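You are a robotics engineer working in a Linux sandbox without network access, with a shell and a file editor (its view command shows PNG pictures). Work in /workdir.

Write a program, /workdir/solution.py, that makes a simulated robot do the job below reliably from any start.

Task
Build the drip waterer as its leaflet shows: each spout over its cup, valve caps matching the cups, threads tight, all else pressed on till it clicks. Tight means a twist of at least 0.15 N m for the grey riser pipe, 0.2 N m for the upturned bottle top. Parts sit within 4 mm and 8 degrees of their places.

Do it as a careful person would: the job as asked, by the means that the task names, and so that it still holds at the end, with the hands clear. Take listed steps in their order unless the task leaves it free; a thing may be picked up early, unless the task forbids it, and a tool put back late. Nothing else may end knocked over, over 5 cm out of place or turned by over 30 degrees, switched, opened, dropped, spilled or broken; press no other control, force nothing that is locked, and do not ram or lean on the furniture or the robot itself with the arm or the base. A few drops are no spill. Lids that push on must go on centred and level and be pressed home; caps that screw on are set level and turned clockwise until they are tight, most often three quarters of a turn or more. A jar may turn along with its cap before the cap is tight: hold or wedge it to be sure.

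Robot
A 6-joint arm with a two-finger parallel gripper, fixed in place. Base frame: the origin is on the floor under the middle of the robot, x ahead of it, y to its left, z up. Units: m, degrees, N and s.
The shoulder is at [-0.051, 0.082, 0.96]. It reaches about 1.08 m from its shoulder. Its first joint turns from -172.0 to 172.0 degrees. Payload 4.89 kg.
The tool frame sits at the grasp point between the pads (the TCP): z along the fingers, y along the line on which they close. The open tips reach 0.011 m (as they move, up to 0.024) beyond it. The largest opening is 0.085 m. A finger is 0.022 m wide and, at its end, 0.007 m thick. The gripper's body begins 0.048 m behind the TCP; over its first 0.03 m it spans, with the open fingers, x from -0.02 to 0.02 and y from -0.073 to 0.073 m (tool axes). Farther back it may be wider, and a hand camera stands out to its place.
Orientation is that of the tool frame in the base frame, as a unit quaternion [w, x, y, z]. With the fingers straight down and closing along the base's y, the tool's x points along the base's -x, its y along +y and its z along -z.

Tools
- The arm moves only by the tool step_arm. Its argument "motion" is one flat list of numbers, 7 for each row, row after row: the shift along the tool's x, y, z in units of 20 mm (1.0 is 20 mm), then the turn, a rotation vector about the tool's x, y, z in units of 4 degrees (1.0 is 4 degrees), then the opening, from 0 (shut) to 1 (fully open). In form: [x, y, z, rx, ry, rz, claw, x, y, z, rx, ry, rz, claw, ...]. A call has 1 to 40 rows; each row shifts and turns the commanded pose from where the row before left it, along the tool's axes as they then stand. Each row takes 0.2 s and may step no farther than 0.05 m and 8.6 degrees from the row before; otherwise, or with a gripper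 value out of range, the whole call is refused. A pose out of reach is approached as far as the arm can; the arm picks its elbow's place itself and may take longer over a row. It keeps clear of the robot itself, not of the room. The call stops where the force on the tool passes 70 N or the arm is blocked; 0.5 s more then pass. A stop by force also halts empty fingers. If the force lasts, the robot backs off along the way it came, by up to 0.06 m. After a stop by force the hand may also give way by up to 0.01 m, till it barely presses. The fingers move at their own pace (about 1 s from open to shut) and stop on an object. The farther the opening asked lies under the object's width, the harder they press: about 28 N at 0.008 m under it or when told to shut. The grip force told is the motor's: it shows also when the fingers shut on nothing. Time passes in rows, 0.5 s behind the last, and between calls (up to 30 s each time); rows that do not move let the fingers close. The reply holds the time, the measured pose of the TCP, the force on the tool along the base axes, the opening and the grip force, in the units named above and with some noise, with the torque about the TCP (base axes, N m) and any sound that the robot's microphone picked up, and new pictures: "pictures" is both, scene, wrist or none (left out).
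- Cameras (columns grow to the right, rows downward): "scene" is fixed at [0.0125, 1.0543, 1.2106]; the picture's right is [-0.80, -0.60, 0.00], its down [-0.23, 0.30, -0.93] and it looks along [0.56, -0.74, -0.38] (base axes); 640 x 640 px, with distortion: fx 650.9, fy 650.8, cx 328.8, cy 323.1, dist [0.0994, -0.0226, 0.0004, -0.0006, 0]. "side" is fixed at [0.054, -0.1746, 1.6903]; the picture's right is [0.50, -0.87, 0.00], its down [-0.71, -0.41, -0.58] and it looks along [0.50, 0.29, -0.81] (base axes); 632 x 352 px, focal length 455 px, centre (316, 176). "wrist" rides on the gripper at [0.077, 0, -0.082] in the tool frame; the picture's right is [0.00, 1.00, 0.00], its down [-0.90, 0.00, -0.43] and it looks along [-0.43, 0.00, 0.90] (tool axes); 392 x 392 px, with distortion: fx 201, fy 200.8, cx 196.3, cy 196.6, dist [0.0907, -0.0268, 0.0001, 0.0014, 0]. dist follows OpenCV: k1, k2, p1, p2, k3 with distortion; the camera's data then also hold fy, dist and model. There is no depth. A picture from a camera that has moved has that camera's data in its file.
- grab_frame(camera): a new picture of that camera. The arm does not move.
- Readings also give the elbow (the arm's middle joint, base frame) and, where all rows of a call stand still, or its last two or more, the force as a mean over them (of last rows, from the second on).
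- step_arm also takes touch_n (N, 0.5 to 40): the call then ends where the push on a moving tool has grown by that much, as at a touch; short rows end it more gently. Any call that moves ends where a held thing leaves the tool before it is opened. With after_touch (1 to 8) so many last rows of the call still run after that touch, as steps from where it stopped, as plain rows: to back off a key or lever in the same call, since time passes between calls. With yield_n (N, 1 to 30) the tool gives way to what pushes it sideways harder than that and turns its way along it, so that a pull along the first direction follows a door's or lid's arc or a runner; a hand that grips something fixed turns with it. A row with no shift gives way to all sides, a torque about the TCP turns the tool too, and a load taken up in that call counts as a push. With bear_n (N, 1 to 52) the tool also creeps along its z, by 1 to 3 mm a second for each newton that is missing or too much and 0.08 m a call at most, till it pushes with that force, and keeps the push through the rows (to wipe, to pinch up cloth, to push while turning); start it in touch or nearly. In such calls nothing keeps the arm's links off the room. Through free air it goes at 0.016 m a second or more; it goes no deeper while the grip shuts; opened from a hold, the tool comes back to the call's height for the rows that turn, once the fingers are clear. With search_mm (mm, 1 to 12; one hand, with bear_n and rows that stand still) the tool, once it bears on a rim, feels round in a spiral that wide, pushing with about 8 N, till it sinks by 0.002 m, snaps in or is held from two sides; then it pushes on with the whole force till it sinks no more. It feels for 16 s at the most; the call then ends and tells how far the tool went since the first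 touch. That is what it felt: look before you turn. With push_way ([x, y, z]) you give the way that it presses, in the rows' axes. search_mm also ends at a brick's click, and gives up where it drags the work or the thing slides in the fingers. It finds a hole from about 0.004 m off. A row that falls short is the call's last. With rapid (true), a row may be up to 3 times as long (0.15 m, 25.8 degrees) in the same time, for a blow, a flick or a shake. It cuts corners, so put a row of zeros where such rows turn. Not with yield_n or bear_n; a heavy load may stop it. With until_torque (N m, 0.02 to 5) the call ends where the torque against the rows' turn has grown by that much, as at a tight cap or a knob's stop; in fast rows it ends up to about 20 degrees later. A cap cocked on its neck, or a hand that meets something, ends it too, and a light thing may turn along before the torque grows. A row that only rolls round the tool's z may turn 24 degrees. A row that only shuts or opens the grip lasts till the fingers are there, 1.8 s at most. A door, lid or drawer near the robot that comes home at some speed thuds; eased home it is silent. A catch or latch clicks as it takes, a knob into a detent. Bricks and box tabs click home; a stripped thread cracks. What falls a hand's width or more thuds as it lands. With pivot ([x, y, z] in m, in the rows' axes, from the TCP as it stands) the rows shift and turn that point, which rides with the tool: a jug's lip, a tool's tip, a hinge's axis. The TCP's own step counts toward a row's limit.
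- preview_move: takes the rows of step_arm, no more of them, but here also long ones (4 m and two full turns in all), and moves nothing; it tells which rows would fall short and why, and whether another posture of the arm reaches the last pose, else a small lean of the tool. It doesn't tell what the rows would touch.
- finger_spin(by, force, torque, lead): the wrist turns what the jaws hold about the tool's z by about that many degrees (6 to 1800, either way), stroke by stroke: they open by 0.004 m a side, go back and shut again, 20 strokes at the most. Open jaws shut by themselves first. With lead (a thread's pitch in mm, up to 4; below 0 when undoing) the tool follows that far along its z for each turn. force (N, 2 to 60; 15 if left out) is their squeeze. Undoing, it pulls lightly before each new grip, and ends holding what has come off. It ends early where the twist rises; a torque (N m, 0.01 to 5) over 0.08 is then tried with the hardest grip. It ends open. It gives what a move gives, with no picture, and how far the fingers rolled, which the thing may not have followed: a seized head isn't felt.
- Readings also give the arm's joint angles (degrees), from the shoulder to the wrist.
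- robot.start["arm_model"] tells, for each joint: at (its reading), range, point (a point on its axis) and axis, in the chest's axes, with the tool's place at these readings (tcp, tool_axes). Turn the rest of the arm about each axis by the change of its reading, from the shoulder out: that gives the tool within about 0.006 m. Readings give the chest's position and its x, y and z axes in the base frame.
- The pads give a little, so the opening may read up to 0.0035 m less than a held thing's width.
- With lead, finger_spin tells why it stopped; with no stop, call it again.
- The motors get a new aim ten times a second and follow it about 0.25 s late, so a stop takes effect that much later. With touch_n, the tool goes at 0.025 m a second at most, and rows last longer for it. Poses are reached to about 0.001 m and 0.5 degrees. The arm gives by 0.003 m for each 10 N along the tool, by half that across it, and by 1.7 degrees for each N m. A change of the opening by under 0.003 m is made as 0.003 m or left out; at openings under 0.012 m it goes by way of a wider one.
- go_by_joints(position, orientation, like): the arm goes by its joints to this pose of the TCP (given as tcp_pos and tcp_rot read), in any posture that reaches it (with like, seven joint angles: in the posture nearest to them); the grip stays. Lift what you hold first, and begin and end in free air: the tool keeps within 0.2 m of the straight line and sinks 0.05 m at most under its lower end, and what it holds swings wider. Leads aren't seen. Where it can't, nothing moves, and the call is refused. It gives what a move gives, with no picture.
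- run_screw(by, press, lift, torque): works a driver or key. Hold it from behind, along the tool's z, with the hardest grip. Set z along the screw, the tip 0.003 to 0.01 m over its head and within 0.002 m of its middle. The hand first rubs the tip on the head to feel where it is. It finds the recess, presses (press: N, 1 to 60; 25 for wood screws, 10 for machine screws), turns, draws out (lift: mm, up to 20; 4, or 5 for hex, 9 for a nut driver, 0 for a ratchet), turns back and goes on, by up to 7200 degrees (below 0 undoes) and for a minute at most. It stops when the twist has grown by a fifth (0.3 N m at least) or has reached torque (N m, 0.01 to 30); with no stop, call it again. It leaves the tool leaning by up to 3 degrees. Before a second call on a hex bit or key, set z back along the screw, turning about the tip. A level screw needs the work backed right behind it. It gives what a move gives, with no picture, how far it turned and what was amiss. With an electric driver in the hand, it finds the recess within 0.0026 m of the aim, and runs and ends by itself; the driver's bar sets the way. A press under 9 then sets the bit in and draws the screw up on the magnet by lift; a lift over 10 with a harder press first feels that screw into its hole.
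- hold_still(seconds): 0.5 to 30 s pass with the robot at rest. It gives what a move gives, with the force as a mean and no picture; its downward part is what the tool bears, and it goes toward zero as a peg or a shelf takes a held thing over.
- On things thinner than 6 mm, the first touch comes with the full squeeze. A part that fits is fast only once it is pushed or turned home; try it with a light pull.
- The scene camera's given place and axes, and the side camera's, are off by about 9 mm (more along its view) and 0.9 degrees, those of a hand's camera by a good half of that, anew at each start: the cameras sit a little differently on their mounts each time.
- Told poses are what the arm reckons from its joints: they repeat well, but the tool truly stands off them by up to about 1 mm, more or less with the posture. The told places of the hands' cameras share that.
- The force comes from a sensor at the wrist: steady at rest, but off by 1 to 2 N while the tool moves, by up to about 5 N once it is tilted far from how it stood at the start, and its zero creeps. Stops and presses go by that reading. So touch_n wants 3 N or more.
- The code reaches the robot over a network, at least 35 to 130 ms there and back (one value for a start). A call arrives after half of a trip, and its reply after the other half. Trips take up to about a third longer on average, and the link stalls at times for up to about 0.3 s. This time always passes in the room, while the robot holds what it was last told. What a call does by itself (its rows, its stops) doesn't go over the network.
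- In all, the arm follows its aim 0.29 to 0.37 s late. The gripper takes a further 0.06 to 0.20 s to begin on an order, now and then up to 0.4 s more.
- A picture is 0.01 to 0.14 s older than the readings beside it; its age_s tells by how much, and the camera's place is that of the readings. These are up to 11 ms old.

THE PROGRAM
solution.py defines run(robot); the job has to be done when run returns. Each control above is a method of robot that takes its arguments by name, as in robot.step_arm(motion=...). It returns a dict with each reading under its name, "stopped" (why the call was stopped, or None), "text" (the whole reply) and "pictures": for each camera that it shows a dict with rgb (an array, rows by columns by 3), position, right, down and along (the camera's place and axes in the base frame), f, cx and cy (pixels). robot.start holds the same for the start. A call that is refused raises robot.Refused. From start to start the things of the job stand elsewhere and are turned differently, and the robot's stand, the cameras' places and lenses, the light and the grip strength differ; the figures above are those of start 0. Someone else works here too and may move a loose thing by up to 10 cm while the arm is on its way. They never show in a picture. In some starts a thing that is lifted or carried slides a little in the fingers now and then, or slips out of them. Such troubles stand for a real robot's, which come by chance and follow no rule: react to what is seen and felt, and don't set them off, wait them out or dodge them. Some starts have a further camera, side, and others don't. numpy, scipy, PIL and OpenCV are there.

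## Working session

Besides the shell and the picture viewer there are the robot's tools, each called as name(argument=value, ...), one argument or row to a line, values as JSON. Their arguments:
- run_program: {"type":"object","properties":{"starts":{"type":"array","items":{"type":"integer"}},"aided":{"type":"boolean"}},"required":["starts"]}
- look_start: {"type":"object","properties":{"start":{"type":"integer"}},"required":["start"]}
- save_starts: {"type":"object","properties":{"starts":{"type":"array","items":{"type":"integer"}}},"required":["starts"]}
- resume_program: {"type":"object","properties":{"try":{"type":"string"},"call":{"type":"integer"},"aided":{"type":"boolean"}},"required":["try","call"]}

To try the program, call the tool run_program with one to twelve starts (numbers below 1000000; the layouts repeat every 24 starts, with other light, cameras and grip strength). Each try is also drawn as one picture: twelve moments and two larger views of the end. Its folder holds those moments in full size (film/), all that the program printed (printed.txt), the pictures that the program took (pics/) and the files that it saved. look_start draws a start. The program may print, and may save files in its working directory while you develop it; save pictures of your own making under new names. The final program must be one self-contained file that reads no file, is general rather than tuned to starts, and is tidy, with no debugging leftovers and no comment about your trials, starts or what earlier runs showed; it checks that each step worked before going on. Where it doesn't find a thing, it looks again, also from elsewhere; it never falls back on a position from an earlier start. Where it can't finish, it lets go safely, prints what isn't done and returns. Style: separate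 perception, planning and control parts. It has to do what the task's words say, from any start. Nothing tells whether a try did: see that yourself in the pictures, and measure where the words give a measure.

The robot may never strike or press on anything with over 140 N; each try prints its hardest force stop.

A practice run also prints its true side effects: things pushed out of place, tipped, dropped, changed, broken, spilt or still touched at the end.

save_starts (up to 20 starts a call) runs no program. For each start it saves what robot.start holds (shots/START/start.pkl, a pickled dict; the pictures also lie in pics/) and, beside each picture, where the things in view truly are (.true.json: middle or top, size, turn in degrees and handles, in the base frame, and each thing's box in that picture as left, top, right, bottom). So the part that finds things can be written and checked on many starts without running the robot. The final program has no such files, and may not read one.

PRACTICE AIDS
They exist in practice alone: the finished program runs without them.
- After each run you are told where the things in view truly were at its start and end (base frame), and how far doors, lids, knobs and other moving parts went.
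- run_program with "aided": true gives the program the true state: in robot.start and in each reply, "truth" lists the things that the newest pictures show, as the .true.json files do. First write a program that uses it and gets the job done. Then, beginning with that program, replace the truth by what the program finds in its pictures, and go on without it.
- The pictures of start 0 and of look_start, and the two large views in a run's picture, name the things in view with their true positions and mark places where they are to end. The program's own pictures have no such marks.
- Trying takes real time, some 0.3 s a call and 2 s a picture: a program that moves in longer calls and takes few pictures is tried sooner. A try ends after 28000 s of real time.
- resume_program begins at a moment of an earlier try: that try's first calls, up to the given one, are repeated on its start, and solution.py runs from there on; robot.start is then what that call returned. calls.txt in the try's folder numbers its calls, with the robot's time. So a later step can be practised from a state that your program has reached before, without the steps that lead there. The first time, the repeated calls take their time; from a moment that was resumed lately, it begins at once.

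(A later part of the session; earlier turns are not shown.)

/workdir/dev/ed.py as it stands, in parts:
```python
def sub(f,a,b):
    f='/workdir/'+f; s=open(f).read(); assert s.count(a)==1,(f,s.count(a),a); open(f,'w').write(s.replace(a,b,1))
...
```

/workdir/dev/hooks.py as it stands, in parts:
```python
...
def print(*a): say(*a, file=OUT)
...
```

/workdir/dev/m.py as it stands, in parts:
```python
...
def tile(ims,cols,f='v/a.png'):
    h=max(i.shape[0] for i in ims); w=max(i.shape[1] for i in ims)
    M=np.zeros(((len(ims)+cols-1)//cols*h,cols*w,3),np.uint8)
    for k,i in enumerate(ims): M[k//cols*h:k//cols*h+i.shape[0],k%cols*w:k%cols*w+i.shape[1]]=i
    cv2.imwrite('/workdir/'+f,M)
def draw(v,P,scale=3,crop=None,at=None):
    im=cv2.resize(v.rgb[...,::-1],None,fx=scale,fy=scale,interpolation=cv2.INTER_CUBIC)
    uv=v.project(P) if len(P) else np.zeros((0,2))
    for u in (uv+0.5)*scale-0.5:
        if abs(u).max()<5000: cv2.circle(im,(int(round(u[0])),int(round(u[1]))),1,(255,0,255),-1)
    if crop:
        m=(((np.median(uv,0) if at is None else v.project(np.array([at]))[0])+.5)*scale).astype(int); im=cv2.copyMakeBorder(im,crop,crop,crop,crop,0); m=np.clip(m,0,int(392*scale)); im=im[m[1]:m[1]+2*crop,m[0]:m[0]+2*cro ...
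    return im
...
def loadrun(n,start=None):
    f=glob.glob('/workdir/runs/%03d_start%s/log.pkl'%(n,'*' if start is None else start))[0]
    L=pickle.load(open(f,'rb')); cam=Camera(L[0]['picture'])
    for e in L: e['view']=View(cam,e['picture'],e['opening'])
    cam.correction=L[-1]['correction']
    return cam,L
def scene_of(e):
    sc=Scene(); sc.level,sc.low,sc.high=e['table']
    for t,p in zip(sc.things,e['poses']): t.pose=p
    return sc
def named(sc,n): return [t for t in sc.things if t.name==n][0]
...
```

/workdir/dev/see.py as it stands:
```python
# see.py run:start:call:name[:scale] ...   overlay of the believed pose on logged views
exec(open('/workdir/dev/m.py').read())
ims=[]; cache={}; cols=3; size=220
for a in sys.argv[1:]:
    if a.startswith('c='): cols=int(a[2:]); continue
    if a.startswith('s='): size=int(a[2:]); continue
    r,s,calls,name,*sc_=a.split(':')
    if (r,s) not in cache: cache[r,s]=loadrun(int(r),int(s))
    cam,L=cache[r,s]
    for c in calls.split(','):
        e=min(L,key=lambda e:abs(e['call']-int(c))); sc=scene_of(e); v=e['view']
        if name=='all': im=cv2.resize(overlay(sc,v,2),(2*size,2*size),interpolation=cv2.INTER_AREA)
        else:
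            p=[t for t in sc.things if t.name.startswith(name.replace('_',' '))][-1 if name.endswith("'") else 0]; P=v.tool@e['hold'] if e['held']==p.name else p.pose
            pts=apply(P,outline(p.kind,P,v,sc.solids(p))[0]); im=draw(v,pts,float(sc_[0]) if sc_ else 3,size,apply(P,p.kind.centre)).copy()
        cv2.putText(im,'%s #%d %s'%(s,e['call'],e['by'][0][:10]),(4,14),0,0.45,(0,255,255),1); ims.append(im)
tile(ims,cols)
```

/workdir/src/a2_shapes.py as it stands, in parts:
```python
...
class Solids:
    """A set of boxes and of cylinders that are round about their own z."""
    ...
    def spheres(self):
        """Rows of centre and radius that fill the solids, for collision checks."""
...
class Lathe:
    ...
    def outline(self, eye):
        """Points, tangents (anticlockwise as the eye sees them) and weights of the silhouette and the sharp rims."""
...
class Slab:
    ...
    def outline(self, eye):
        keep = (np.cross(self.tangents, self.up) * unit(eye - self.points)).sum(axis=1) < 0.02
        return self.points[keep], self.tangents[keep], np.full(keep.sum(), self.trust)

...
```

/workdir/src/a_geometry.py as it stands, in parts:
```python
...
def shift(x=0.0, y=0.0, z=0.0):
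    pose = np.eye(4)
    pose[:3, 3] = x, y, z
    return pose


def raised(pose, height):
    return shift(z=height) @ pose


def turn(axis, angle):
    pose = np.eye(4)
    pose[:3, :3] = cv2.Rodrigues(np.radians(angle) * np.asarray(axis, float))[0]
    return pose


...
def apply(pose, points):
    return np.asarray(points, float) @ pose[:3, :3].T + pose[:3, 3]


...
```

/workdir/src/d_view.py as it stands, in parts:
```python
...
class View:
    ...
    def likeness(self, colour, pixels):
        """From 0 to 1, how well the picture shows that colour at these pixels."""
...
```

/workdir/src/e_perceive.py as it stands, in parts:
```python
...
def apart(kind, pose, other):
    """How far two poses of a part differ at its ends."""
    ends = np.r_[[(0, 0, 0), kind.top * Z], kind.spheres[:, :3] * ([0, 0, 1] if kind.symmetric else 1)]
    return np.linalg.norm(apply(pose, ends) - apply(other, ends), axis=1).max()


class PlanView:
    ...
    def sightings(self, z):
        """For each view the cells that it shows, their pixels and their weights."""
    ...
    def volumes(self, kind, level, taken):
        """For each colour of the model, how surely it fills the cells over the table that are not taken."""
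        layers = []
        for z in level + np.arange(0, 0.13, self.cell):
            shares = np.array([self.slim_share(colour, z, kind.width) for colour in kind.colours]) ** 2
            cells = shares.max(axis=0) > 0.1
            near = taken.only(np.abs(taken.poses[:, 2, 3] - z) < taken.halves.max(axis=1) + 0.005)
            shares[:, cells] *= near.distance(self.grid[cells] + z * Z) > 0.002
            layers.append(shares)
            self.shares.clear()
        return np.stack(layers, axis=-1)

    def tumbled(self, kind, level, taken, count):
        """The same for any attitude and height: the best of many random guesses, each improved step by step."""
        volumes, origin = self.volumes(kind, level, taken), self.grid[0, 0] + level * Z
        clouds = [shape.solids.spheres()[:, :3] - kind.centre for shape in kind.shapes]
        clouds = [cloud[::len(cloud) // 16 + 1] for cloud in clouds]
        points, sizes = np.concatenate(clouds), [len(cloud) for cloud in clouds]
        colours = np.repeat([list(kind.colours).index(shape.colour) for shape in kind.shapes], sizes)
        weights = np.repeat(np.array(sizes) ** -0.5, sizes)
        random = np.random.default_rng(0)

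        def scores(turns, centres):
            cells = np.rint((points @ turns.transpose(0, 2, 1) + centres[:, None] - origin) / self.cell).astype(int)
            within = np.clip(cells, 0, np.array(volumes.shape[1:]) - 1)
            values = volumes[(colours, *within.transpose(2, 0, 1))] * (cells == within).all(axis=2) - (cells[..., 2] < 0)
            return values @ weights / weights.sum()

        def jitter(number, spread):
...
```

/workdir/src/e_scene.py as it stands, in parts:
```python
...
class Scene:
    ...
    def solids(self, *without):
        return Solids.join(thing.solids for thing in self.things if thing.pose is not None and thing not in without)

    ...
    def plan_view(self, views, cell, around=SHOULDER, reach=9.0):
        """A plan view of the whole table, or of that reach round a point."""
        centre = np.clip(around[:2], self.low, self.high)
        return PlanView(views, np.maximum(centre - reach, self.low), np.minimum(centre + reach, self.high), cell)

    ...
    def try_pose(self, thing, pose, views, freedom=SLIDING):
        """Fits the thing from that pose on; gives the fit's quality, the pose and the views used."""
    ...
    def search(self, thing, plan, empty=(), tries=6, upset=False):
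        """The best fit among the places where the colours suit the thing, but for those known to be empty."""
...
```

```bash
cd /workdir; python - <<'E'
import glob,re,collections,os
R=collections.defaultdict(list)
for d in sorted(glob.glob('runs/02[1-3]_start*')):
    f=d+'/debug.txt' if os.path.exists(d+'/debug.txt') else d+'/printed.txt'
    L=open(f).read().splitlines(); part=''; g=None; n=0; before=None
    for l in L:
        if '=====' in l: part=l.split('===== ')[1]; g=None; n=0
        if ' grasp (' in l: g=l.split('grasp ')[1].replace(', inf',''); n=0; 
        m=re.search(r'check .*(spout|cup) \[.*yaw (\S+)',l)
        if m and g:
            n+=1
            if n==1: before=float(m[2])
            if n==2: R[m[1],g if m[1]=='spout' else (g.split(',')[3].split(')')[0], abs((float(g.split(')')[1])+90)%180-90))].append((before,float(m[2])))
import numpy as np
for k,v in sorted(R.items(),key=str):
    v=np.array(v); print(k,len(v),'before %.1f+-%.1f change %.1f+-%.1f max after %.1f'%(v[:,0].mean(),v[:,0].std(),(v[:,1]-v[:,0]).mean(),(v[:,1]-v[:,0]).std(),abs(v[:,1]).max()))
E
```

```text
('cup', (' -12', 0.0)) 1 before -0.8+-0.0 change 1.1+-0.0 max after 0.3
('cup', (' -12', 45.0)) 1 before 0.0+-0.0 change 0.5+-0.0 max after 0.5
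('cup', (' -12', 60.0)) 2 before -1.3+-1.0 change 1.9+-2.3 max after 1.8
('cup', (' 0', 0.0)) 1 before 30.3+-0.0 change 0.3+-0.0 max after 30.6
('cup', (' 0', 15.0)) 31 before 0.0+-1.3 change -0.3+-0.4 max after 3.0
('cup', (' 0', 30.0)) 14 before -1.3+-1.6 change 0.5+-1.1 max after 2.5
('cup', (' 0', 60.0)) 29 before 0.2+-1.4 change -0.3+-1.0 max after 4.0
('cup', (' 12', 15.0)) 1 before -1.6+-0.0 change -0.1+-0.0 max after 1.7
('cup', (' 12', 30.0)) 1 before -1.1+-0.0 change 0.1+-0.0 max after 1.0
('cup', (' 12', 45.0)) 1 before 0.0+-0.0 change 1.1+-0.0 max after 1.1
('cup', (' 12', 60.0)) 2 before 1.3+-0.1 change 1.6+-1.0 max after 4.0
('cup', (' 24', 0.0)) 1 before 0.3+-0.0 change 0.1+-0.0 max after 0.4
('cup', (' 24', 60.0)) 1 before 1.4+-0.0 change -0.4+-0.0 max after 1.0
('cup', (' 36', 60.0)) 1 before -2.3+-0.0 change -0.9+-0.0 max after 3.2
('spout', '(0.037, 0.006, 0.008, -12) 330') 1 before 1.0+-0.0 change 1.7+-0.0 max after 2.7
('spout', '(0.037, 0.006, 0.008, -36) 255') 1 before -0.3+-0.0 change -0.1+-0.0 max after 0.4
('spout', '(0.037, 0.006, 0.008, 0) 0') 1 before 0.6+-0.0 change -0.5+-0.0 max after 0.1
('spout', '(0.037, 0.006, 0.008, 0) 180') 17 before -0.2+-0.4 change 0.4+-0.9 max after 2.7
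('spout', '(0.037, 0.006, 0.008, 12) 150') 2 before 2.1+-1.9 change 2.6+-2.1 max after 8.8
('spout', '(0.037, 0.006, 0.008, 12) 165') 9 before 0.4+-0.2 change -0.0+-0.5 max after 1.7
('spout', '(0.037, 0.006, 0.008, 12) 195') 30 before 0.1+-0.4 change 0.0+-1.0 max after 2.8
('spout', '(0.037, 0.006, 0.008, 12) 210') 14 before -0.1+-0.4 change -0.3+-0.5 max after 1.5
('spout', '(0.037, 0.006, 0.008, 24) 180') 1 before 0.5+-0.0 change 0.0+-0.0 max after 0.5
('spout', '(0.068, 0.018, 0.008, 12) 165') 1 before 0.0+-0.0 change 2.0+-0.0 max after 2.0
('spout', '(0.068, 0.018, 0.008, 24) 165') 1 before 0.2+-0.0 change 2.5+-0.0 max after 2.7
```

```bash
cd /workdir; grep -A14 "===== red valve cap" runs/023_start19/debug.txt | cut -c1-170 | head -24; sed -n '/===== strainer/,/===== lid/p' runs/023_start19/debug.txt | grep -v checked | cut -c1-150 | head -60; cat dev/t7.py | head -40
```

```text
  478s #300 ===== red valve cap
  491s #309 confirm red valve cap 0.66 moved [ 0.0016 -0.0009  0.    ] ERR [2.  0.6 0.5] tilt 0/0
red valve cap: there is no way to take it
  496s #310 ===== red valve cap
  507s #319 ends 0.2 0.02
  507s #319 confirm red valve cap 0.67 moved [ 0.     -0.0002  0.    ] ERR [2.1 0.5 0.5] tilt 0/0
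  517s #321 grasp (0.0145, 0.004, 0.008, 50, inf) 180
  517s #322 checked 0.4 0.46 1.5
  517s #322 check red valve cap [0. 0. 0.] ERR [2.1 0.5 0.5] tilt 0/0
  543s #332 checked 0.42 0.59 1.3
  543s #332 check base [ 1.  -0.8  0. ] ERR [ 2.5  0.  -0. ] tilt 0/0 yaw -0.1
  548s #334 lowered [ 0.6 -1.9 10.7] [3.3, -2.3, -2.1]
  553s #337 lowered [-0.1  0.9 14.2] [1.7, 0.0, 1.0]
  559s #340 lowered [ 0.1 -0.1  3.6] [1.2, 0.7, 1.8]
  572s #346 top [ 0.2 -0.  -1.6]
  572s #347 TEXT heard: snap
  575s #347 pushed 22 [0.5835 0.4728 0.8102] ['snap']
  577s #349 checked 0.39 0.49 1.0
  1321s #765 ===== strainer
  1334s #774 confirm strainer 0.48 moved [ 0.0013 -0.0047  0.0151] ERR [-7.9  4.8 -8.3] tilt 0/83
  1336s #776 grasp (0.034, 0.002, 0.008, 0, inf) 75
  1336s #777 check strainer [0. 0. 0.] ERR [-7.9  4.8 -8.3] tilt 0/83
strainer: the fingers did not get hold of it
  1342s #781 TEXT stopped in row 4: the held thing left the tool; the commanded pose is now the measured one
  1343s #781 ===== strainer
  1356s #790 confirm strainer 0.55 moved [ 0.0014 -0.0006  0.0005] ERR [-8.5  3.2 -7.8] tilt 0/83
  1358s #792 grasp (0.034, 0.002, 0.008, 0, inf) 75
  1358s #793 check strainer [0. 0. 0.] ERR [-8.5  3.2 -7.8] tilt 0/83
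  1366s #800 TEXT heard: thud | stopped in row 17: the held thing left the tool; the commanded pose is now the measured one
strainer: it slipped out of the fingers
  1372s #801 ===== strainer
  1383s #810 confirm strainer 0.0 moved [0.0024 0.0014 0.0035] ERR [152.    6.8  -4.3] tilt 0/83
  1383s #810 searched for strainer 0.75 [[0.031, 0.992, 0.122], [0.412, 0.543, 0.724]]
  1398s #819 confirm strainer 0.67 moved [0.0005 0.0004 0.0007] ERR [ 1.8 -0.3 -0.5] tilt 83/83
  1406s #821 grasp (0.034, 0.007, 0.008, -45, 0.0045) 9.11055957671951
  1406s #822 check strainer [-0.8 -0.7  0. ] ERR [ 1.5 -1.1 -0.5] tilt 83/83
  1423s #830 check base [0. 0. 0.] ERR [ 1.4  0.9 -0. ] tilt 0/0 yaw -0.2
  1427s #832 lowered [-0.2 -0.3 22.8] [0.1, 0.5, -0.4]
  1437s #835 lowered [ 0.9 -0.   1.9] [0.7, 1.2, 1.3]
  1440s #838 check strainer None NONE
  1452s #847 confirm strainer 0.66 moved [-0.0001 -0.0006  0.0013] ERR [ 1.9 -1.   0.8] tilt 0/0
  1452s #847 ===== bottle top
  1464s #856 confirm bottle top 0.82 moved [ 0.0022 -0.0003 -0.0021] 
  1470s #858 grasp (0.085, 0.016, 0.008, 45, inf) 174.5318977943042
  1470s #859 check bottle top [0. 0. 0.] 
  1480s #866 NOTE let go of bottle top at [0.456 0.705 0.767]
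bottle top: it slipped out of the fingers
  1484s #868 ===== bottle top
  1495s #877 confirm bottle top 0.8 moved [0.0162 0.0411 0.0009] 
  1500s #879 grasp (0.085, 0.016, 0.008, 45, inf) 179.2532849698574
  1500s #880 check bottle top [-1.  -0.6  0. ] 
  1518s #889 check base [0. 0. 0.] ERR [ 1.4  0.9 -0. ] tilt 0/0 yaw -0.2
  1522s #891 lowered [-0.1 -0.1 32.1] [2.2, -0.9, 0.2]
  1527s #894 lowered [ 0.7 -0.4 24.2] [2.6, -1.0, -1.2]
  1536s #897 lowered [-0.4 -0.2 11.9] [2.6, -1.2, 0.2]
  1544s #900 lowered [-0.1 -0.2 11. ] [2.6, -2.2, -1.0]
  1573s #907 stroke 37 2.3 over seat 8.7 -0.02 [0.05, -0.11, 0.02] [-2.1, 3.0, 5.1]
  1597s #911 stroke 37 2.3 over seat 6.4 -0.02 [0.32, 0.06, 0.01] [-2.9, 4.6, 4.5]
  1622s #915 stroke 37 2.5 over seat 3.9 -0.03 [0.32, 0.01, 0.02] [-4.3, 6.2, 4.7]
  1634s #919 TEXT stopped in row 19: the torque grew by the amount asked; the commanded pose is now the measured one
  1649s #925 twists [0.05 0.04 0.04 0.05 0.04 0.04]
  1649s #926 TEXT stopped in row 3: the torque grew by the amount asked; the commanded pose is now the measured one
  1656s #932 twists [0.05 0.05 0.04 0.03 0.03 0.04]
  1656s #933 TEXT stopped in row 3: the torque grew by the amount asked; the commanded pose is now the measured one
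  1664s #939 twists [0.04 0.04 0.04 0.04 0.03 0.03]
  1664s #940 TEXT stopped in row 3: the torque grew by the amount asked; the commanded pose is now the measured one
  1678s #951 twists [0.14 0.17 0.19 0.23 0.25 0.25 0.27 0.27 0.28 0.27 0.3 ]
  1678s #951 stroke 26 1.3 over seat 2.6 -0.03 [0.0, 0.22, 0.27] [-2.7, -3.3, 0.0]
  1681s #954 check bottle top [0. 0. 0.] 
  1681s #954 ===== lid
  1779s #1012 ===== strainer
  1798s #1021 confirm strainer 0.0 moved [0. 0. 0.] ERR [ 1.9  1.3 -0.5] tilt 0/0
  1798s #1021 searched for strainer 0.25 [[0.0, 0.0, 1.0], [0.567, 0.642, 0.741]]
  1814s #1030 confirm strainer 0.0 moved [-0.0023  0.0019  0.0032] ERR [ -14.1   99.1 -105.1] tilt 0/0
  1814s #1030 searched for strainer 0.25 [[0.0, 0.0, 1.0], [0.567, 0.642, 0.741]]
  1831s #1039 confirm strainer 0.0 moved [0.0005 0.0014 0.0032] ERR [ -11.4   98.6 -105.2] tilt 0/0
  1851s #1048 searched for strainer 0.44 [[0.203, 0.759, -0.618], [0.561, 0.248, 0.803]]
  1868s #1057 confirm strainer 0.25 moved [ 0.0138 -0.0046 -0.0081] ERR [ -10.2 -283.6  -83.1] tilt 113/0
exec(open('/workdir/dev/m.py').read())
import re
key=sys.argv[1]
def plan(sc,p):
    pl=Planner(sc); out=[]
    for hop in range(4):
        t0=time.time(); goal=sc.goal(p)
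        if is_handy(p,p.pose):
            r=next(pl.transfers(p,p.pose,goal),None)
            if r: out.append('GOAL %.1f %s (%.0fs)'%(r[0],r[1].key,time.time()-t0)); break
        pose,j=next(pl.stopovers(p),(None,None))
        if pose is None: out.append('NO WAY (%.0fs)'%(time.time()-t0)); break
        r=next(pl.transfers(p,p.pose,pose)); out.append('%s tilt %d %.1f %s (%.0fs)'%('table' if j is ON_TABLE else 'stem',angle_between(pose[:3,2],Z),r[0],r[1].key,time.time()-t0)); p.pose=pose
    return ' -> '.join(out)
for s in (29,32,35,38) if __name__=='__main__' else ():
    cam,L=loadrun(22,s); calls=[e['call'] for e in L]
    for l in open('/workdir/runs/022_start%d/debug.txt'%s):
        m=re.search(r'#(\d+) DROPPED (.*?) 0\.\d+ .* from \[(.*?)\] (.*)',l)
        if not m or not m[2].endswith(key): continue
        i=calls.index(int(m[1])); sc=scene_of(L[i]); p=named(sc,m[2]); V=[e['view'] for e in L[i:i+4]]
        at=np.array(m[3].split(),float)
        if key!='spout' and 'None' not in m[4]: at=np.array(eval(m[4].split(')')[0]+')')[0])
        if at[2]<0.7: continue
        q,P,vs=sc.search(p,sc.plan_view(V,0.003,at,0.15),upset=True); p.pose=P
        if P[2,2]>0.98 and key!='cap': continue
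        if P[2,2]>0.98:
            if s!=29: continue
            p.pose=P@shift(z=p.kind.top)@FLIP
        for o in sc.parts[:sc.parts.index(p)]: o.pose=sc.goal(o); o.fixed=True
        if key=='spout':
            for o in sc.parts[8:12]:
                if o is not p: o.pose=None
            w=sc.parts[11]; w.pose,p.pose=p.pose,(None if w is not p else p.pose); p=w
            for o in sc.parts[:11]: o.pose=sc.goal(o); o.fixed=True
        print(s,m[1],m[2],round(q,2),p.centre.round(3),round(angle_between(p.pose[:3,2],Z)),plan(sc,p),flush=True)
```

```bash
cd /workdir; grep survey runs/023_start19/debug.txt | sed -n 2p | grep -o "('strainer[^)]*)"; python dev/see.py 23:19:768,771,774,777:strainer:4 23:19:303,306,309,322:all c=4 s=170
```

```text
('strainer', 0.54, 'ERR [ -9.2   9.5 -23.4] tilt 0/83')
```

View /workdir/v/a.png

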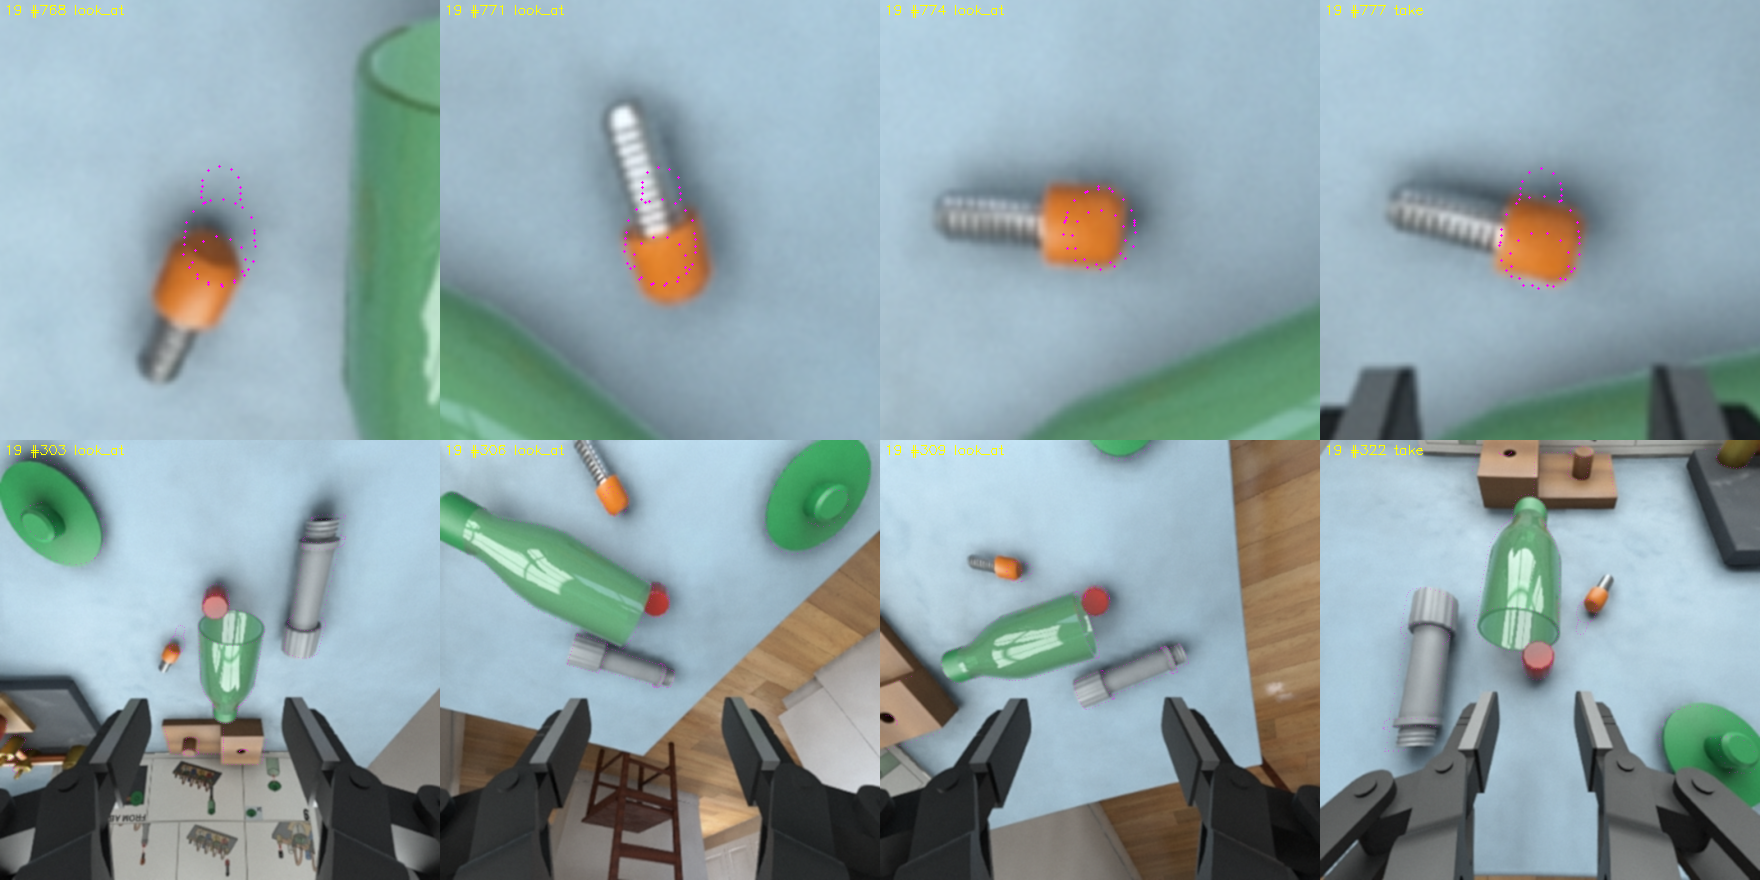

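```bash
cd /workdir; python dev/see.py 23:21:454,457,460,466:all c=4 s=220
```

```text
(no output)
```

View /workdir/v/a.png

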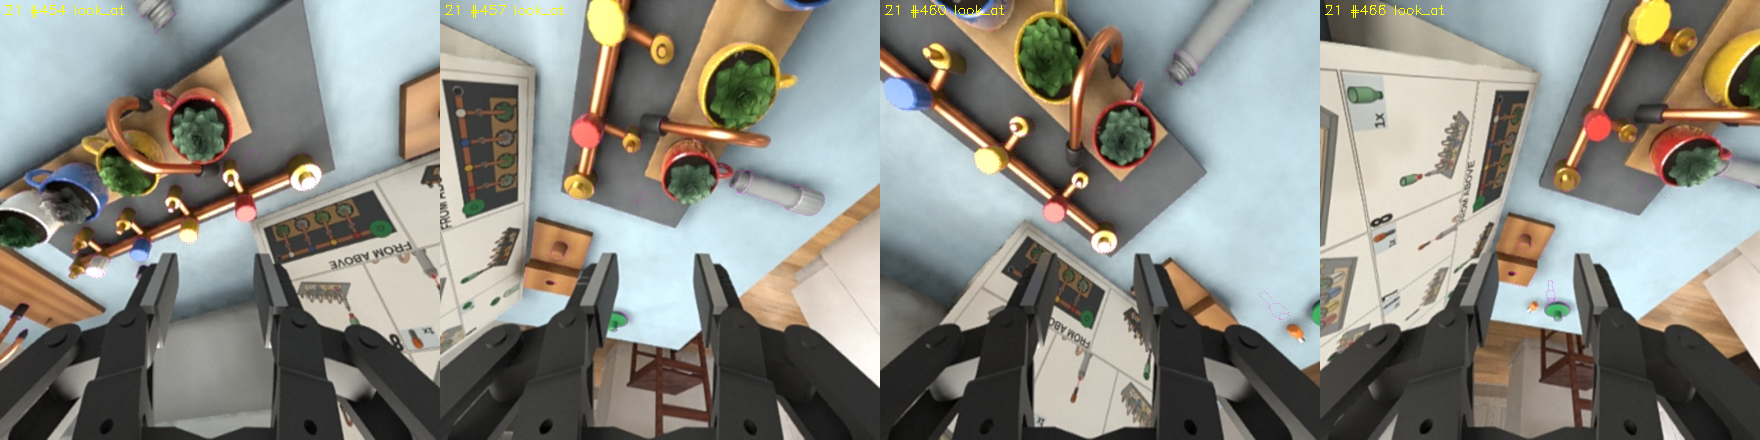

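```bash
cd /workdir; sed -n '/^COLOURS/,$p' src/d_view.py | head -150; grep -n "^def \|^class \|^[A-Z_]* =" src/d_view.py src/a2_shapes.py src/a_geometry.py | cut -c1-120; cat dev/ed.py
```

```text
COLOURS = {
    "table": ((198, 220, 8), (0.16, 0.32, 0.04), (0.3, 9, 0.15)),
    "red": ((346, 367, 8), (0.38, 1, 0.15), (0.2, 9, 0.1)),
    "orange": ((18, 30, 6), (0.58, 1, 0.2), (0.68, 9, 0.2)),
    "yellow": ((43, 68, 4), (0.27, 1, 0.1), (0.25, 9, 0.1)),
    "green": ((115, 172, 15), (0.2, 1, 0.08), (0.33, 9, 0.12)),
    "blue": ((213, 232, 5), (0.46, 1, 0.14), (0.2, 9, 0.1)),
    "white": ((0, 360, 1), (0, 0.09, 0.06), (0.7, 9, 0.3)),
    "grey": ((0, 360, 1), (0, 0.12, 0.04), (0.35, 0.8, 0.15)),
    "steel": ((0, 360, 1), (0, 0.13, 0.04), (0, 9, 0.1)),
    "paper": ((0, 360, 1), (0, 0.12, 0.04), (0.2, 9, 0.15)),
    "black": ((0, 360, 1), (0, 0.5, 0.15), (0, 0.36, 0.16)),
    "slate": ((0, 360, 1), (0, 0.15, 0.06), (0.2, 0.52, 0.12)),
    "plant": ((0, 360, 1), (0, 1, 0.1), (0, 0.38, 0.18)),
    "tray": ((28, 38, 4), (0.27, 0.55, 0.1), (0.7, 9, 0.2)),
    "wood": ((12, 27, 4), (0.25, 0.7, 0.1), (0.3, 9, 0.15)),
    "brass": ((35, 55, 8), (0.25, 1, 0.15), (0.2, 9, 0.1)),
    "copper": ((14, 28, 6), (0.3, 1, 0.15), (0.3, 9, 0.1)),
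}


def told_pose(picture):
    u, _, vt = np.linalg.svd(np.array([picture["right"], picture["down"], picture["along"]], float).T)
    pose = shift(*picture["position"])
    pose[:3, :3] = u @ vt
    return pose


def sample(image, pixels, interpolation=cv2.INTER_LINEAR):
    """The image's values at a grid or a list of pixels."""
    count = pixels.size // 2
    grid = np.resize(pixels.astype(np.float32), (count // 256 + 1, 256, 2))
    values = cv2.remap(image, grid, None, interpolation, borderMode=cv2.BORDER_REPLICATE)
    return values.reshape(-1, *image.shape[2:])[:count].reshape(pixels.shape[:-1] + image.shape[2:])


class Camera:
    """The wrist camera: its lens, and what is learnt about its mount and its colours."""

    def __init__(self, picture):
        self.matrix = np.array([[picture["f"], 0, picture["cx"]], [0, picture.get("fy", picture["f"]), picture["cy"]],
                                [0, 0, 1]], float)
        self.distortion = np.array(picture.get("dist", np.zeros(5)), float)
        self.size = np.array(picture["rgb"].shape[1::-1])
        self.correction = np.eye(4)
        self.table_tints = []

    def pixels(self, points):
        """Where points of the camera's frame show; those far outside the view go far outside the picture."""
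        depth = np.maximum(points[..., 2], 1e-4)
        x, y = points[..., 0] / depth, points[..., 1] / depth
        r2 = np.minimum(x * x + y * y, 2.5)
        k1, k2, p1, p2, k3 = self.distortion
        gain = 1 + r2 * (k1 + r2 * (k2 + r2 * k3))
        u, v = x * gain + 2 * p1 * x * y + p2 * (r2 + 2 * x * x), y * gain + p1 * (r2 + 2 * y * y) + 2 * p2 * x * y
        pixels = np.stack([u, v], axis=-1) * self.matrix.diagonal()[:2] + self.matrix[:2, 2]
        return np.where((r2 < 2.5)[..., None], pixels, -1000.0)

    def inside(self, pixels, border=4):
        return ((pixels > border) & (pixels < self.size - 1 - border)).all(axis=-1)

    @functools.lru_cache(maxsize=None)
    def past_hand(self, opening_mm):
        """A mask of the pixels that surely look past the gripper."""
        grid = np.stack(np.meshgrid(*(np.linspace(0, n - 1, n // 4) for n in self.size)), axis=-1)
        rays = cv2.undistortPoints(grid.reshape(-1, 1, 2), self.matrix, self.distortion).reshape(-1, 2)
        far = apply(CAMERA_MOUNT, 0.2 * np.c_[rays, np.ones(len(rays))])
        hidden = hand_solids(opening_mm).grown(0.005).hide(far, CAMERA_MOUNT[:3, 3])
        return cv2.resize((~hidden).reshape(grid.shape[:2]).astype(np.float32), tuple(self.size))


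class View:
    """One picture of the wrist camera."""

    def __init__(self, camera, picture, opening):
        self.camera, self.told, self.opening_mm = camera, told_pose(picture), round(opening * 1000)
        self.tool = self.told @ inverse(CAMERA_MOUNT)
        self.hand = hand_solids(self.opening_mm).grown(0.0012).moved(self.tool)
        self.rgb = picture["rgb"]
        small = cv2.resize(self.rgb, None, fx=0.25, fy=0.25, interpolation=cv2.INTER_AREA).astype(np.float32) + 1
        self.light, self.tints = small[..., 1], np.log(small / small[..., 1:2])
        self.note_table_tint()

    def table_pixels(self, tint):
        return (np.linalg.norm(self.tints - tint, axis=2) < 0.05) & (self.light > 60)

    def note_table_tint(self):
        """The table is the bluest of the large faces."""
        blueness = np.where(self.light > 60, self.tints[..., 2] - self.tints[..., 0], -1)
        table = np.abs(blueness - np.percentile(blueness, 92)) < 0.02
        for _ in range(3):
            table = self.table_pixels(np.median(self.tints[table], axis=0)) if table.any() else table
        if table.mean() > 0.15 or not self.camera.table_tints:
            self.camera.table_tints.append(np.median(self.tints[table], axis=0))

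    def gains(self):
        """A coarse map of the gains that give the table its known colour, in light and in shade."""
        tint = np.median(self.camera.table_tints, axis=0)
        table = cv2.erode(self.table_pixels(tint).astype(np.float32), np.ones((3, 3)))
        light = (np.sum(table * self.light) + 50 * 180) / (table.sum() + 50)
        for spread in (16, 5):
            lit, share = (cv2.GaussianBlur(image, (0, 0), spread) for image in (table * self.light, table))
            light = (lit + 0.04 * light) / (share + 0.04)
        return (TABLE_RGB / np.exp(tint) / light[..., None]).astype(np.float32)

    def image(self):
        return cv2.GaussianBlur(self.rgb.astype(np.float32), (0, 0), 0.6)

    def slender(self):
        """From 0 to 1, how much each pixel stands out from its surroundings, as a thin bar does."""
        around = cv2.medianBlur(np.ascontiguousarray(self.rgb), 27).astype(np.float32)
        contrast = np.linalg.norm(self.rgb - around, axis=2) / (around.mean(axis=2) + 20)
        return np.clip(cv2.GaussianBlur(contrast, (0, 0), 1.5) / 0.18 - 0.4, 0, 1)

    @property
    def pose(self):
        return self.told @ self.camera.correction

    @property
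    def eye(self):
        return self.pose[:3, 3]

    def project(self, points):
        return self.camera.pixels(apply(inverse(self.pose), points))

    def likeness(self, colour, pixels):
        """From 0 to 1, how well the picture shows that colour at these pixels."""
        rgb = sample(self.image, pixels) * sample(self.gains, pixels / 4 - 0.5)
        hsv = cv2.cvtColor(rgb.reshape(1, -1, 3), cv2.COLOR_RGB2HSV).reshape(rgb.shape)
        ranges = np.array(COLOURS[colour], np.float32)
        off = hsv - ranges[:, :2].mean(axis=1)
        off[..., 0] = wrap(off[..., 0])
        alike = np.clip(1 - (np.abs(off) - (ranges[:, 1] - ranges[:, 0]) / 2) / ranges[:, 2], 0, 1).prod(axis=-1)
        return alike * sample(self.slender, pixels) if colour == "copper" else alike

    def across(self, points, tangents):
        """The pixels of outline points, the outline's run there and its outward normal."""
        pixels = self.project(points)
        run = unit(self.project(points + 1e-4 * tangents) - pixels)
        return pixels, run, run[:, ::-1] * [-1, 1]

    def borders(self, points, tangents, reach, colours):
        """Like edges, for the places where each point's colour ends."""
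        pixels, _, normal = self.across(points, tangents)
        steps = np.arange(-reach - 3, reach + 3.1)
        probes = pixels[:, None] + normal[:, None] * steps[:, None]
        profile = np.zeros(probes.shape[:2])
src/d_view.py:7:TABLE_RGB = np.array([0.665, 0.75, 0.833])
src/d_view.py:10:COLOURS = {
src/d_view.py:31:def told_pose(picture):
src/d_view.py:38:def sample(image, pixels, interpolation=cv2.INTER_LINEAR):
src/d_view.py:46:class Camera:
src/d_view.py:81:class View:
src/a2_shapes.py:7:class Solids:
src/a2_shapes.py:77:def bottom(spheres, pose):
src/a2_shapes.py:82:def cuboid(x, y, z):
src/a2_shapes.py:88:def rod(start, end, radius):
src/a2_shapes.py:94:class Lathe:
src/a2_shapes.py:156:class Slab:
src/a2_shapes.py:184:class Tube:
src/a_geometry.py:24:def first(row):
src/a_geometry.py:28:def unit(v):
src/a_geometry.py:33:def wrap(angle):
src/a_geometry.py:37:def shift(x=0.0, y=0.0, z=0.0):
src/a_geometry.py:43:def raised(pose, height):
src/a_geometry.py:47:def turn(axis, angle):
src/a_geometry.py:53:def twist(v):
src/a_geometry.py:60:def inverse(pose):
src/a_geometry.py:67:def apply(pose, points):
src/a_geometry.py:71:def rotation_vector(pose):
src/a_geometry.py:75:def heading(v):
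src/a_geometry.py:79:def angle_between(u, v):
src/a_geometry.py:83:def gap(a, b):
src/a_geometry.py:89:def blend(a, b, share):
src/a_geometry.py:94:def along(origin, axis):
src/a_geometry.py:100:def flat(x, y, z, yaw=0.0):
src/a_geometry.py:104:FLIP = turn(Y, 180)
def sub(f,a,b):
    f='/workdir/'+f; s=open(f).read(); assert s.count(a)==1,(f,s.count(a),a); open(f,'w').write(s.replace(a,b,1))
def cut(f,a,b,new):
    """replace from the start of a up to the start of b (None: the end)"""
    f='/workdir/'+f; s=open(f).read(); i=s.index(a); j=len(s) if b is None else s.index(b,i+1); open(f,'w').write(s[:i]+new+s[j:])
```

```bash
cd /workdir; cat > dev/q20.py <<'E'
exec(open('/workdir/dev/m.py').read())
cam,L=loadrun(23,21); es=[e for e in L if 452<e['call']<=460]; sc=scene_of(es[0]); p=named(sc,"red cup's spout"); V=[e['view'] for e in es]
print(p.centre,[ (t['centre'],t['tilt'],t['yaw']) for t in es[0]['truth'] if 'spout' in t['name']])
rows=[]
for yaw in range(150,215,8):
  for t in (40,50):
    P=turn(Z,yaw)@turn(Y,t); P=shift(*np.array([0.51,0.408,0.765])-apply(P,[0.0285,0,0.055])+0.02*Z)@P
    for dz in (0,-0.02):
        rows.append(sc.try_pose(p,raised(P,dz),V,FREE))
q,T,_=max(rows,key=first); print(q,T.round(3),sorted(round(r[0],2) for r in rows)[-5:])
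pickle.dump(T,open('/tmp/T21.pkl','wb'))
plan=sc.plan_view(V,0.003,p.centre,0.15); t0=time.time()
found=plan.tumbled(SPOUT,sc.level,sc.solids(p),12); print(time.time()-t0)
for s,P in found: print(round(s,2),round(apart(SPOUT,P,T)*1000),P[:3,2:].T.round(2).tolist())
vol=plan.volumes(SPOUT,sc.level,sc.solids(p)); o=plan.grid[0,0]+sc.level*Z
for sh in SPOUT.shapes:
    c=np.rint((apply(T,sh.solids.spheres()[:,:3])-o)/0.003).astype(int); print(sh.colour,vol[(list(SPOUT.colours).index(sh.colour),*c.T)][::2].round(1))
ims=[draw(v,apply(T,outline(SPOUT,T,v,Solids())[0]),2,200) for v in V]
g=np.stack(np.meshgrid(np.arange(392.),np.arange(392.)),-1)
ims+=[cv2.cvtColor(np.uint8(v.likeness('copper',g)*255),cv2.COLOR_GRAY2BGR) for v in V]
tile(ims,3)
E
python dev/q20.py
```

```text
[0.5454 0.4454 0.7869] [([0.605, -0.015, 0.787], 1, 177.0), ([0.545, -0.012, 0.787], 1, 177.0), ([0.665, -0.019, 0.787], 1, 177.0), ([0.51, 0.408, 0.765], 45, -76.0)]
0.4030595275111328 [[-0.726  0.271 -0.632  0.566]
 [-0.15  -0.96  -0.238  0.426]
 [-0.671 -0.078  0.738  0.742]
 [ 0.     0.     0.     1.   ]] [np.float64(0.31), np.float64(0.33), np.float64(0.35), np.float64(0.36), np.float64(0.4)]
1.3514041900634766
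0.73 122 [[-0.54, 0.61, -0.58], [0.57, 0.36, 0.85]]
0.72 222 [[-0.5, 0.24, 0.83], [0.7, 0.47, 0.72]]
0.7 218 [[-0.24, -0.07, 0.97], [0.68, 0.52, 0.75]]
0.69 229 [[0.6, 0.01, -0.8], [0.62, 0.43, 0.9]]
0.69 150 [[0.75, 0.58, -0.31], [0.5, 0.31, 0.81]]
0.68 218 [[0.67, -0.34, -0.66], [0.61, 0.51, 0.86]]
0.68 238 [[0.82, -0.32, -0.47], [0.62, 0.53, 0.83]]
0.68 222 [[-0.66, 0.13, 0.74], [0.7, 0.47, 0.72]]
0.68 213 [[0.32, -0.89, -0.33], [0.67, 0.55, 0.83]]
0.66 229 [[0.48, -0.13, -0.87], [0.62, 0.52, 0.85]]
0.66 234 [[0.58, 0.23, -0.78], [0.61, 0.49, 0.85]]
0.66 229 [[0.3, -0.55, -0.78], [0.66, 0.55, 0.84]]
black [0.2]
copper [1.  1.  1.  0.8 0.1 0.  0.  0.  0.4 0.8 1.  1. ]
black [0.5 0.  0.5 0.  0.  0.5 0. ]
```

View /workdir/v/a.png

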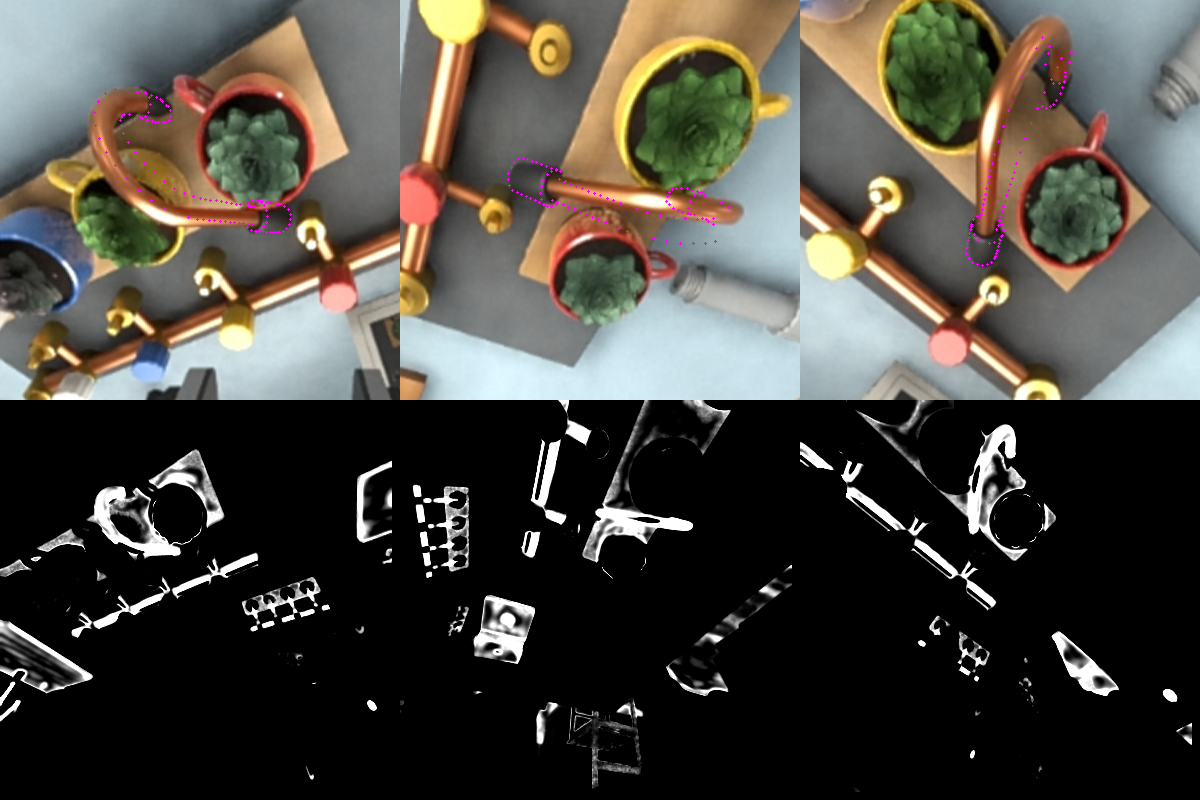

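```bash
cd /workdir; cp -r src /tmp/src_bak2; python - <<'E'
exec(open('dev/ed.py').read())
sub('src/e_perceive.py','''            cells = shares.max(axis=0) > 0.1
''','''            shares *= np.clip(sum(row[1] * np.float32(0.5) for row in self.sightings(z)) - 0.25, 0, 1)
            cells = shares.max(axis=0) > 0.1
''')
E
sed -i 's/^rows=\[\]/T=pickle.load(open("\/tmp\/T21.pkl","rb"))/; /^for yaw in range(150/,/^pickle.dump/d' dev/q20.py; python dev/q20.py; cat dev/t1.py
```

```text
[0.5454 0.4454 0.7869] [([0.605, -0.015, 0.787], 1, 177.0), ([0.545, -0.012, 0.787], 1, 177.0), ([0.665, -0.019, 0.787], 1, 177.0), ([0.51, 0.408, 0.765], 45, -76.0)]
1.5042352676391602
0.66 114 [[-0.52, -0.59, -0.62], [0.57, 0.45, 0.85]]
0.64 113 [[-0.34, -0.87, -0.36], [0.55, 0.49, 0.84]]
0.63 93 [[-0.71, 0.64, 0.3], [0.57, 0.36, 0.75]]
0.63 109 [[-0.07, -0.51, -0.86], [0.52, 0.44, 0.84]]
0.63 90 [[-0.82, -0.21, 0.54], [0.63, 0.4, 0.74]]
0.63 106 [[-0.78, -0.25, -0.57], [0.59, 0.42, 0.85]]
0.62 91 [[-0.79, 0.6, -0.13], [0.57, 0.36, 0.76]]
0.62 90 [[-0.96, -0.22, 0.19], [0.64, 0.4, 0.75]]
0.61 100 [[-0.85, -0.38, -0.37], [0.61, 0.43, 0.83]]
0.61 92 [[-0.74, 0.67, 0.03], [0.57, 0.36, 0.77]]
0.61 112 [[-0.47, -0.84, -0.28], [0.58, 0.48, 0.84]]
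0.61 137 [[0.88, 0.05, -0.47], [0.53, 0.42, 0.84]]
black [0.2]
copper [1.  1.  1.  0.8 0.1 0.  0.  0.  0.4 0.8 1.  1. ]
black [0.5 0.  0.5 0.  0.  0.5 0. ]
exec(open('/workdir/dev/m.py').read())
import re
VERB='v' in sys.argv; STATE['verbose']=VERB
ims=[]
key=sys.argv[1]
for s in (29,32,35,38):
    cam,L=loadrun(22,s); calls=[e['call'] for e in L]
    for l in open('/workdir/runs/022_start%d/debug.txt'%s):
        m=re.search(r'#(\d+) DROPPED (.*?) 0\.\d+ .* from \[(.*?)\] (.*)',l)
        if not m or not m[2].endswith(key): continue
        i=calls.index(int(m[1])); sc=scene_of(L[i]); p=named(sc,m[2]); V=[e['view'] for e in L[i:i+4]]
        at=np.array(m[3].split(),float)
        if key!='spout' and 'None' not in m[4]: at=np.array(eval(m[4].split(')')[0]+')')[0])
        if at[2]<0.7: continue
        t0=time.time(); q,P,vs=sc.search(p,sc.plan_view(V,0.003,at,0.15),upset=True)
        print(s,m[1],m[2],round(q,2),None if P is None else (apply(P,p.kind.centre).round(4),round(angle_between(P[:3,2],Z))),m[4][:45],'%.1fs'%(time.time()-t0))
        if P is not None:
            v=V[2]; ims.append(draw(v,apply(P,outline(p.kind,P,v,sc.solids(p))[0]),5 if key=='cap' else 2,150 if key=='spout' else 110,apply(P,p.kind.centre)))
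tile(ims,4 if key=='spout' else 6)
```

```bash
cd /workdir; (for k in spout cup strainer; do python dev/t1.py $k | cut -c1-150; done) > /tmp/t1_a.txt; python - <<'E'
exec(open('dev/ed.py').read())
sub('src/e_perceive.py','''        weights = np.repeat(np.array(sizes) ** -0.5, sizes)
''','''        weights = np.repeat([np.ptp(cloud, axis=0).max() + 0.01 for cloud in clouds] / np.array(sizes), sizes)
''')
E
python dev/q20.py | head -8; (for k in spout cup strainer; do python dev/t1.py $k | cut -c1-150; done) > /tmp/t1_b.txt; paste <(cut -d'(' -f1 /tmp/t1_a.txt) /tmp/t1_b.txt | cut -c1-190
```

```text
[0.5454 0.4454 0.7869] [([0.605, -0.015, 0.787], 1, 177.0), ([0.545, -0.012, 0.787], 1, 177.0), ([0.665, -0.019, 0.787], 1, 177.0), ([0.51, 0.408, 0.765], 45, -76.0)]
1.2039549350738525
0.54 116 [[-0.51, -0.62, -0.6], [0.57, 0.46, 0.85]]
0.53 28 [[-0.62, -0.61, 0.49], [0.57, 0.45, 0.75]]
0.53 124 [[-0.26, -0.87, -0.42], [0.54, 0.49, 0.85]]
0.53 115 [[-0.35, -0.9, -0.27], [0.56, 0.5, 0.83]]
0.52 143 [[0.89, 0.43, -0.17], [0.5, 0.39, 0.78]]
0.52 46 [[-0.55, -0.66, 0.52], [0.56, 0.45, 0.75]]
29 140 red cup's spout 0.61 	29 140 red cup's spout 0.61 (array([ 0.909 , -0.1244,  0.7435]), 106) ([0.822, -0.114, 0.787], 1, 176.0) ['thud'] 2.0s
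29 240 blue cup's spout 0.66 	29 240 blue cup's spout 0.67 (array([ 0.8076, -0.0719,  0.7387]), 92) ([0.822, -0.114, 0.787], 1, 176.0) [] 1.3s
32 140 red cup's spout 0.2 	32 140 red cup's spout 0.76 (array([ 0.9436, -0.1114,  0.7883]), 0) ([0.944, -0.111, 0.787], 1, 170.0) [] 1.1s
32 232 blue cup's spout 0.58 	32 232 blue cup's spout 0.6 (array([ 0.7825, -0.0549,  0.7401]), 94) ([0.88, -0.104, 0.787], 2, 177.0) [] 1.7s
35 116 red cup's spout 0.65 	35 116 red cup's spout 0.64 (array([ 0.6763, -0.1077,  0.7393]), 92) ([0.634, -0.123, 0.787], 1, 178.0) [] 1.7s
35 218 blue cup's spout 0.68 	35 218 blue cup's spout 0.68 (array([ 0.6008, -0.0958,  0.7414]), 86) ([0.514, -0.119, 0.787], 1, 178.0) [] 2.0s
38 116 red cup's spout 0.65 	38 116 red cup's spout 0.64 (array([ 0.8381, -0.06  ,  0.7398]), 92) ([0.819, -0.107, 0.787], 1, -162.0) [] 1.8s
38 216 blue cup's spout 0.57 	38 216 blue cup's spout 0.77 (array([ 0.7496, -0.0949,  0.758 ]), 55) ([0.705, -0.144, 0.787], 1, -162.0) [] 1.7s
29 70 red cup 0.62 	29 70 red cup 0.62 (array([0.4764, 0.0348, 0.7399]), 90) ([0.475, 0.035, 0.742], 90, 103.0) [] 4.0s
29 171 yellow cup 0.69 	29 171 yellow cup 0.69 (array([0.4686, 0.5524, 0.742 ]), 90) ([0.468, 0.552, 0.742], 90, -148.0) [] 4.4s
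29 347 blue cup 0.59 	29 347 blue cup 0.6 (array([0.4113, 0.4289, 0.7416]), 90) ([0.41, 0.429, 0.742], 90, 83.0) ['thud'] 3.5s
29 456 white cup 0.64 	29 456 white cup 0.64 (array([0.4677, 0.2971, 0.7568]), 4) ([0.467, 0.297, 0.757], 0, 62.0) [] 3.2s
32 70 red cup 0.66 	32 70 red cup 0.66 (array([0.4505, 0.2045, 0.7407]), 90) ([0.45, 0.205, 0.742], 90, 124.0) [] 3.4s
32 338 blue cup 0.66 	32 338 blue cup 0.66 (array([ 0.4989, -0.0606,  0.7583]), 0) ([0.499, -0.061, 0.757], 0, -93.0) [] 3.1s
32 471 white cup 0.66 	32 471 white cup 0.66 (array([0.5411, 0.5988, 0.7424]), 90) ([0.541, 0.599, 0.742], 90, 101.0) [] 5.1s
35 69 red cup 0.71 	35 69 red cup 0.71 (array([ 0.4268, -0.1492,  0.7431]), 90) ([0.427, -0.15, 0.744], 90, -139.0) [] 4.1s
35 148 yellow cup 0.71 	35 148 yellow cup 0.7 (array([0.3759, 0.2418, 0.7397]), 90) ([0.376, 0.242, 0.742], 90, 136.0) [] 3.2s
35 324 blue cup 0.64 	35 324 blue cup 0.65 (array([0.4516, 0.0956, 0.7574]), 0) ([0.453, 0.095, 0.757], 0, -90.0) [] 3.2s
35 458 white cup 0.7 	35 458 white cup 0.7 (array([0.455 , 0.3742, 0.7424]), 90) ([0.456, 0.374, 0.742], 90, -116.0) [] 4.3s
38 70 red cup 0.57 	38 70 red cup 0.57 (array([0.5609, 0.2072, 0.7431]), 90) ([0.561, 0.207, 0.745], 90, 97.0) [] 4.4s
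38 309 blue cup 0.69 	38 309 blue cup 0.68 (array([ 0.5705, -0.0203,  0.7414]), 90) ([0.571, -0.021, 0.742], 90, 155.0) [] 3.6s
38 452 white cup 0.61 	38 452 white cup 0.61 (array([0.493 , 0.3585, 0.7499]), 90) ([0.493, 0.358, 0.75], 90, -175.0) [] 4.4s
29 393 strainer 0.69 	29 393 strainer 0.69 (array([0.6365, 0.6361, 0.7286]), 83) ([0.635, 0.636, 0.728], 83, 111.0) [] 3.0s
32 408 strainer 0.58 	32 408 strainer 0.58 (array([0.5728, 0.4544, 0.7287]), 83) ([0.573, 0.455, 0.728], 83, -54.0) [] 2.9s
35 394 strainer 0.73 	35 394 strainer 0.72 (array([0.3529, 0.4847, 0.7272]), 83) ([0.354, 0.485, 0.728], 83, -121.0) [] 2.3s
38 388 strainer 0.68 	38 388 strainer 0.68 (array([0.5528, 0.5315, 0.7283]), 83) ([0.553, 0.531, 0.728], 83, 57.0) [] 2.3s
```

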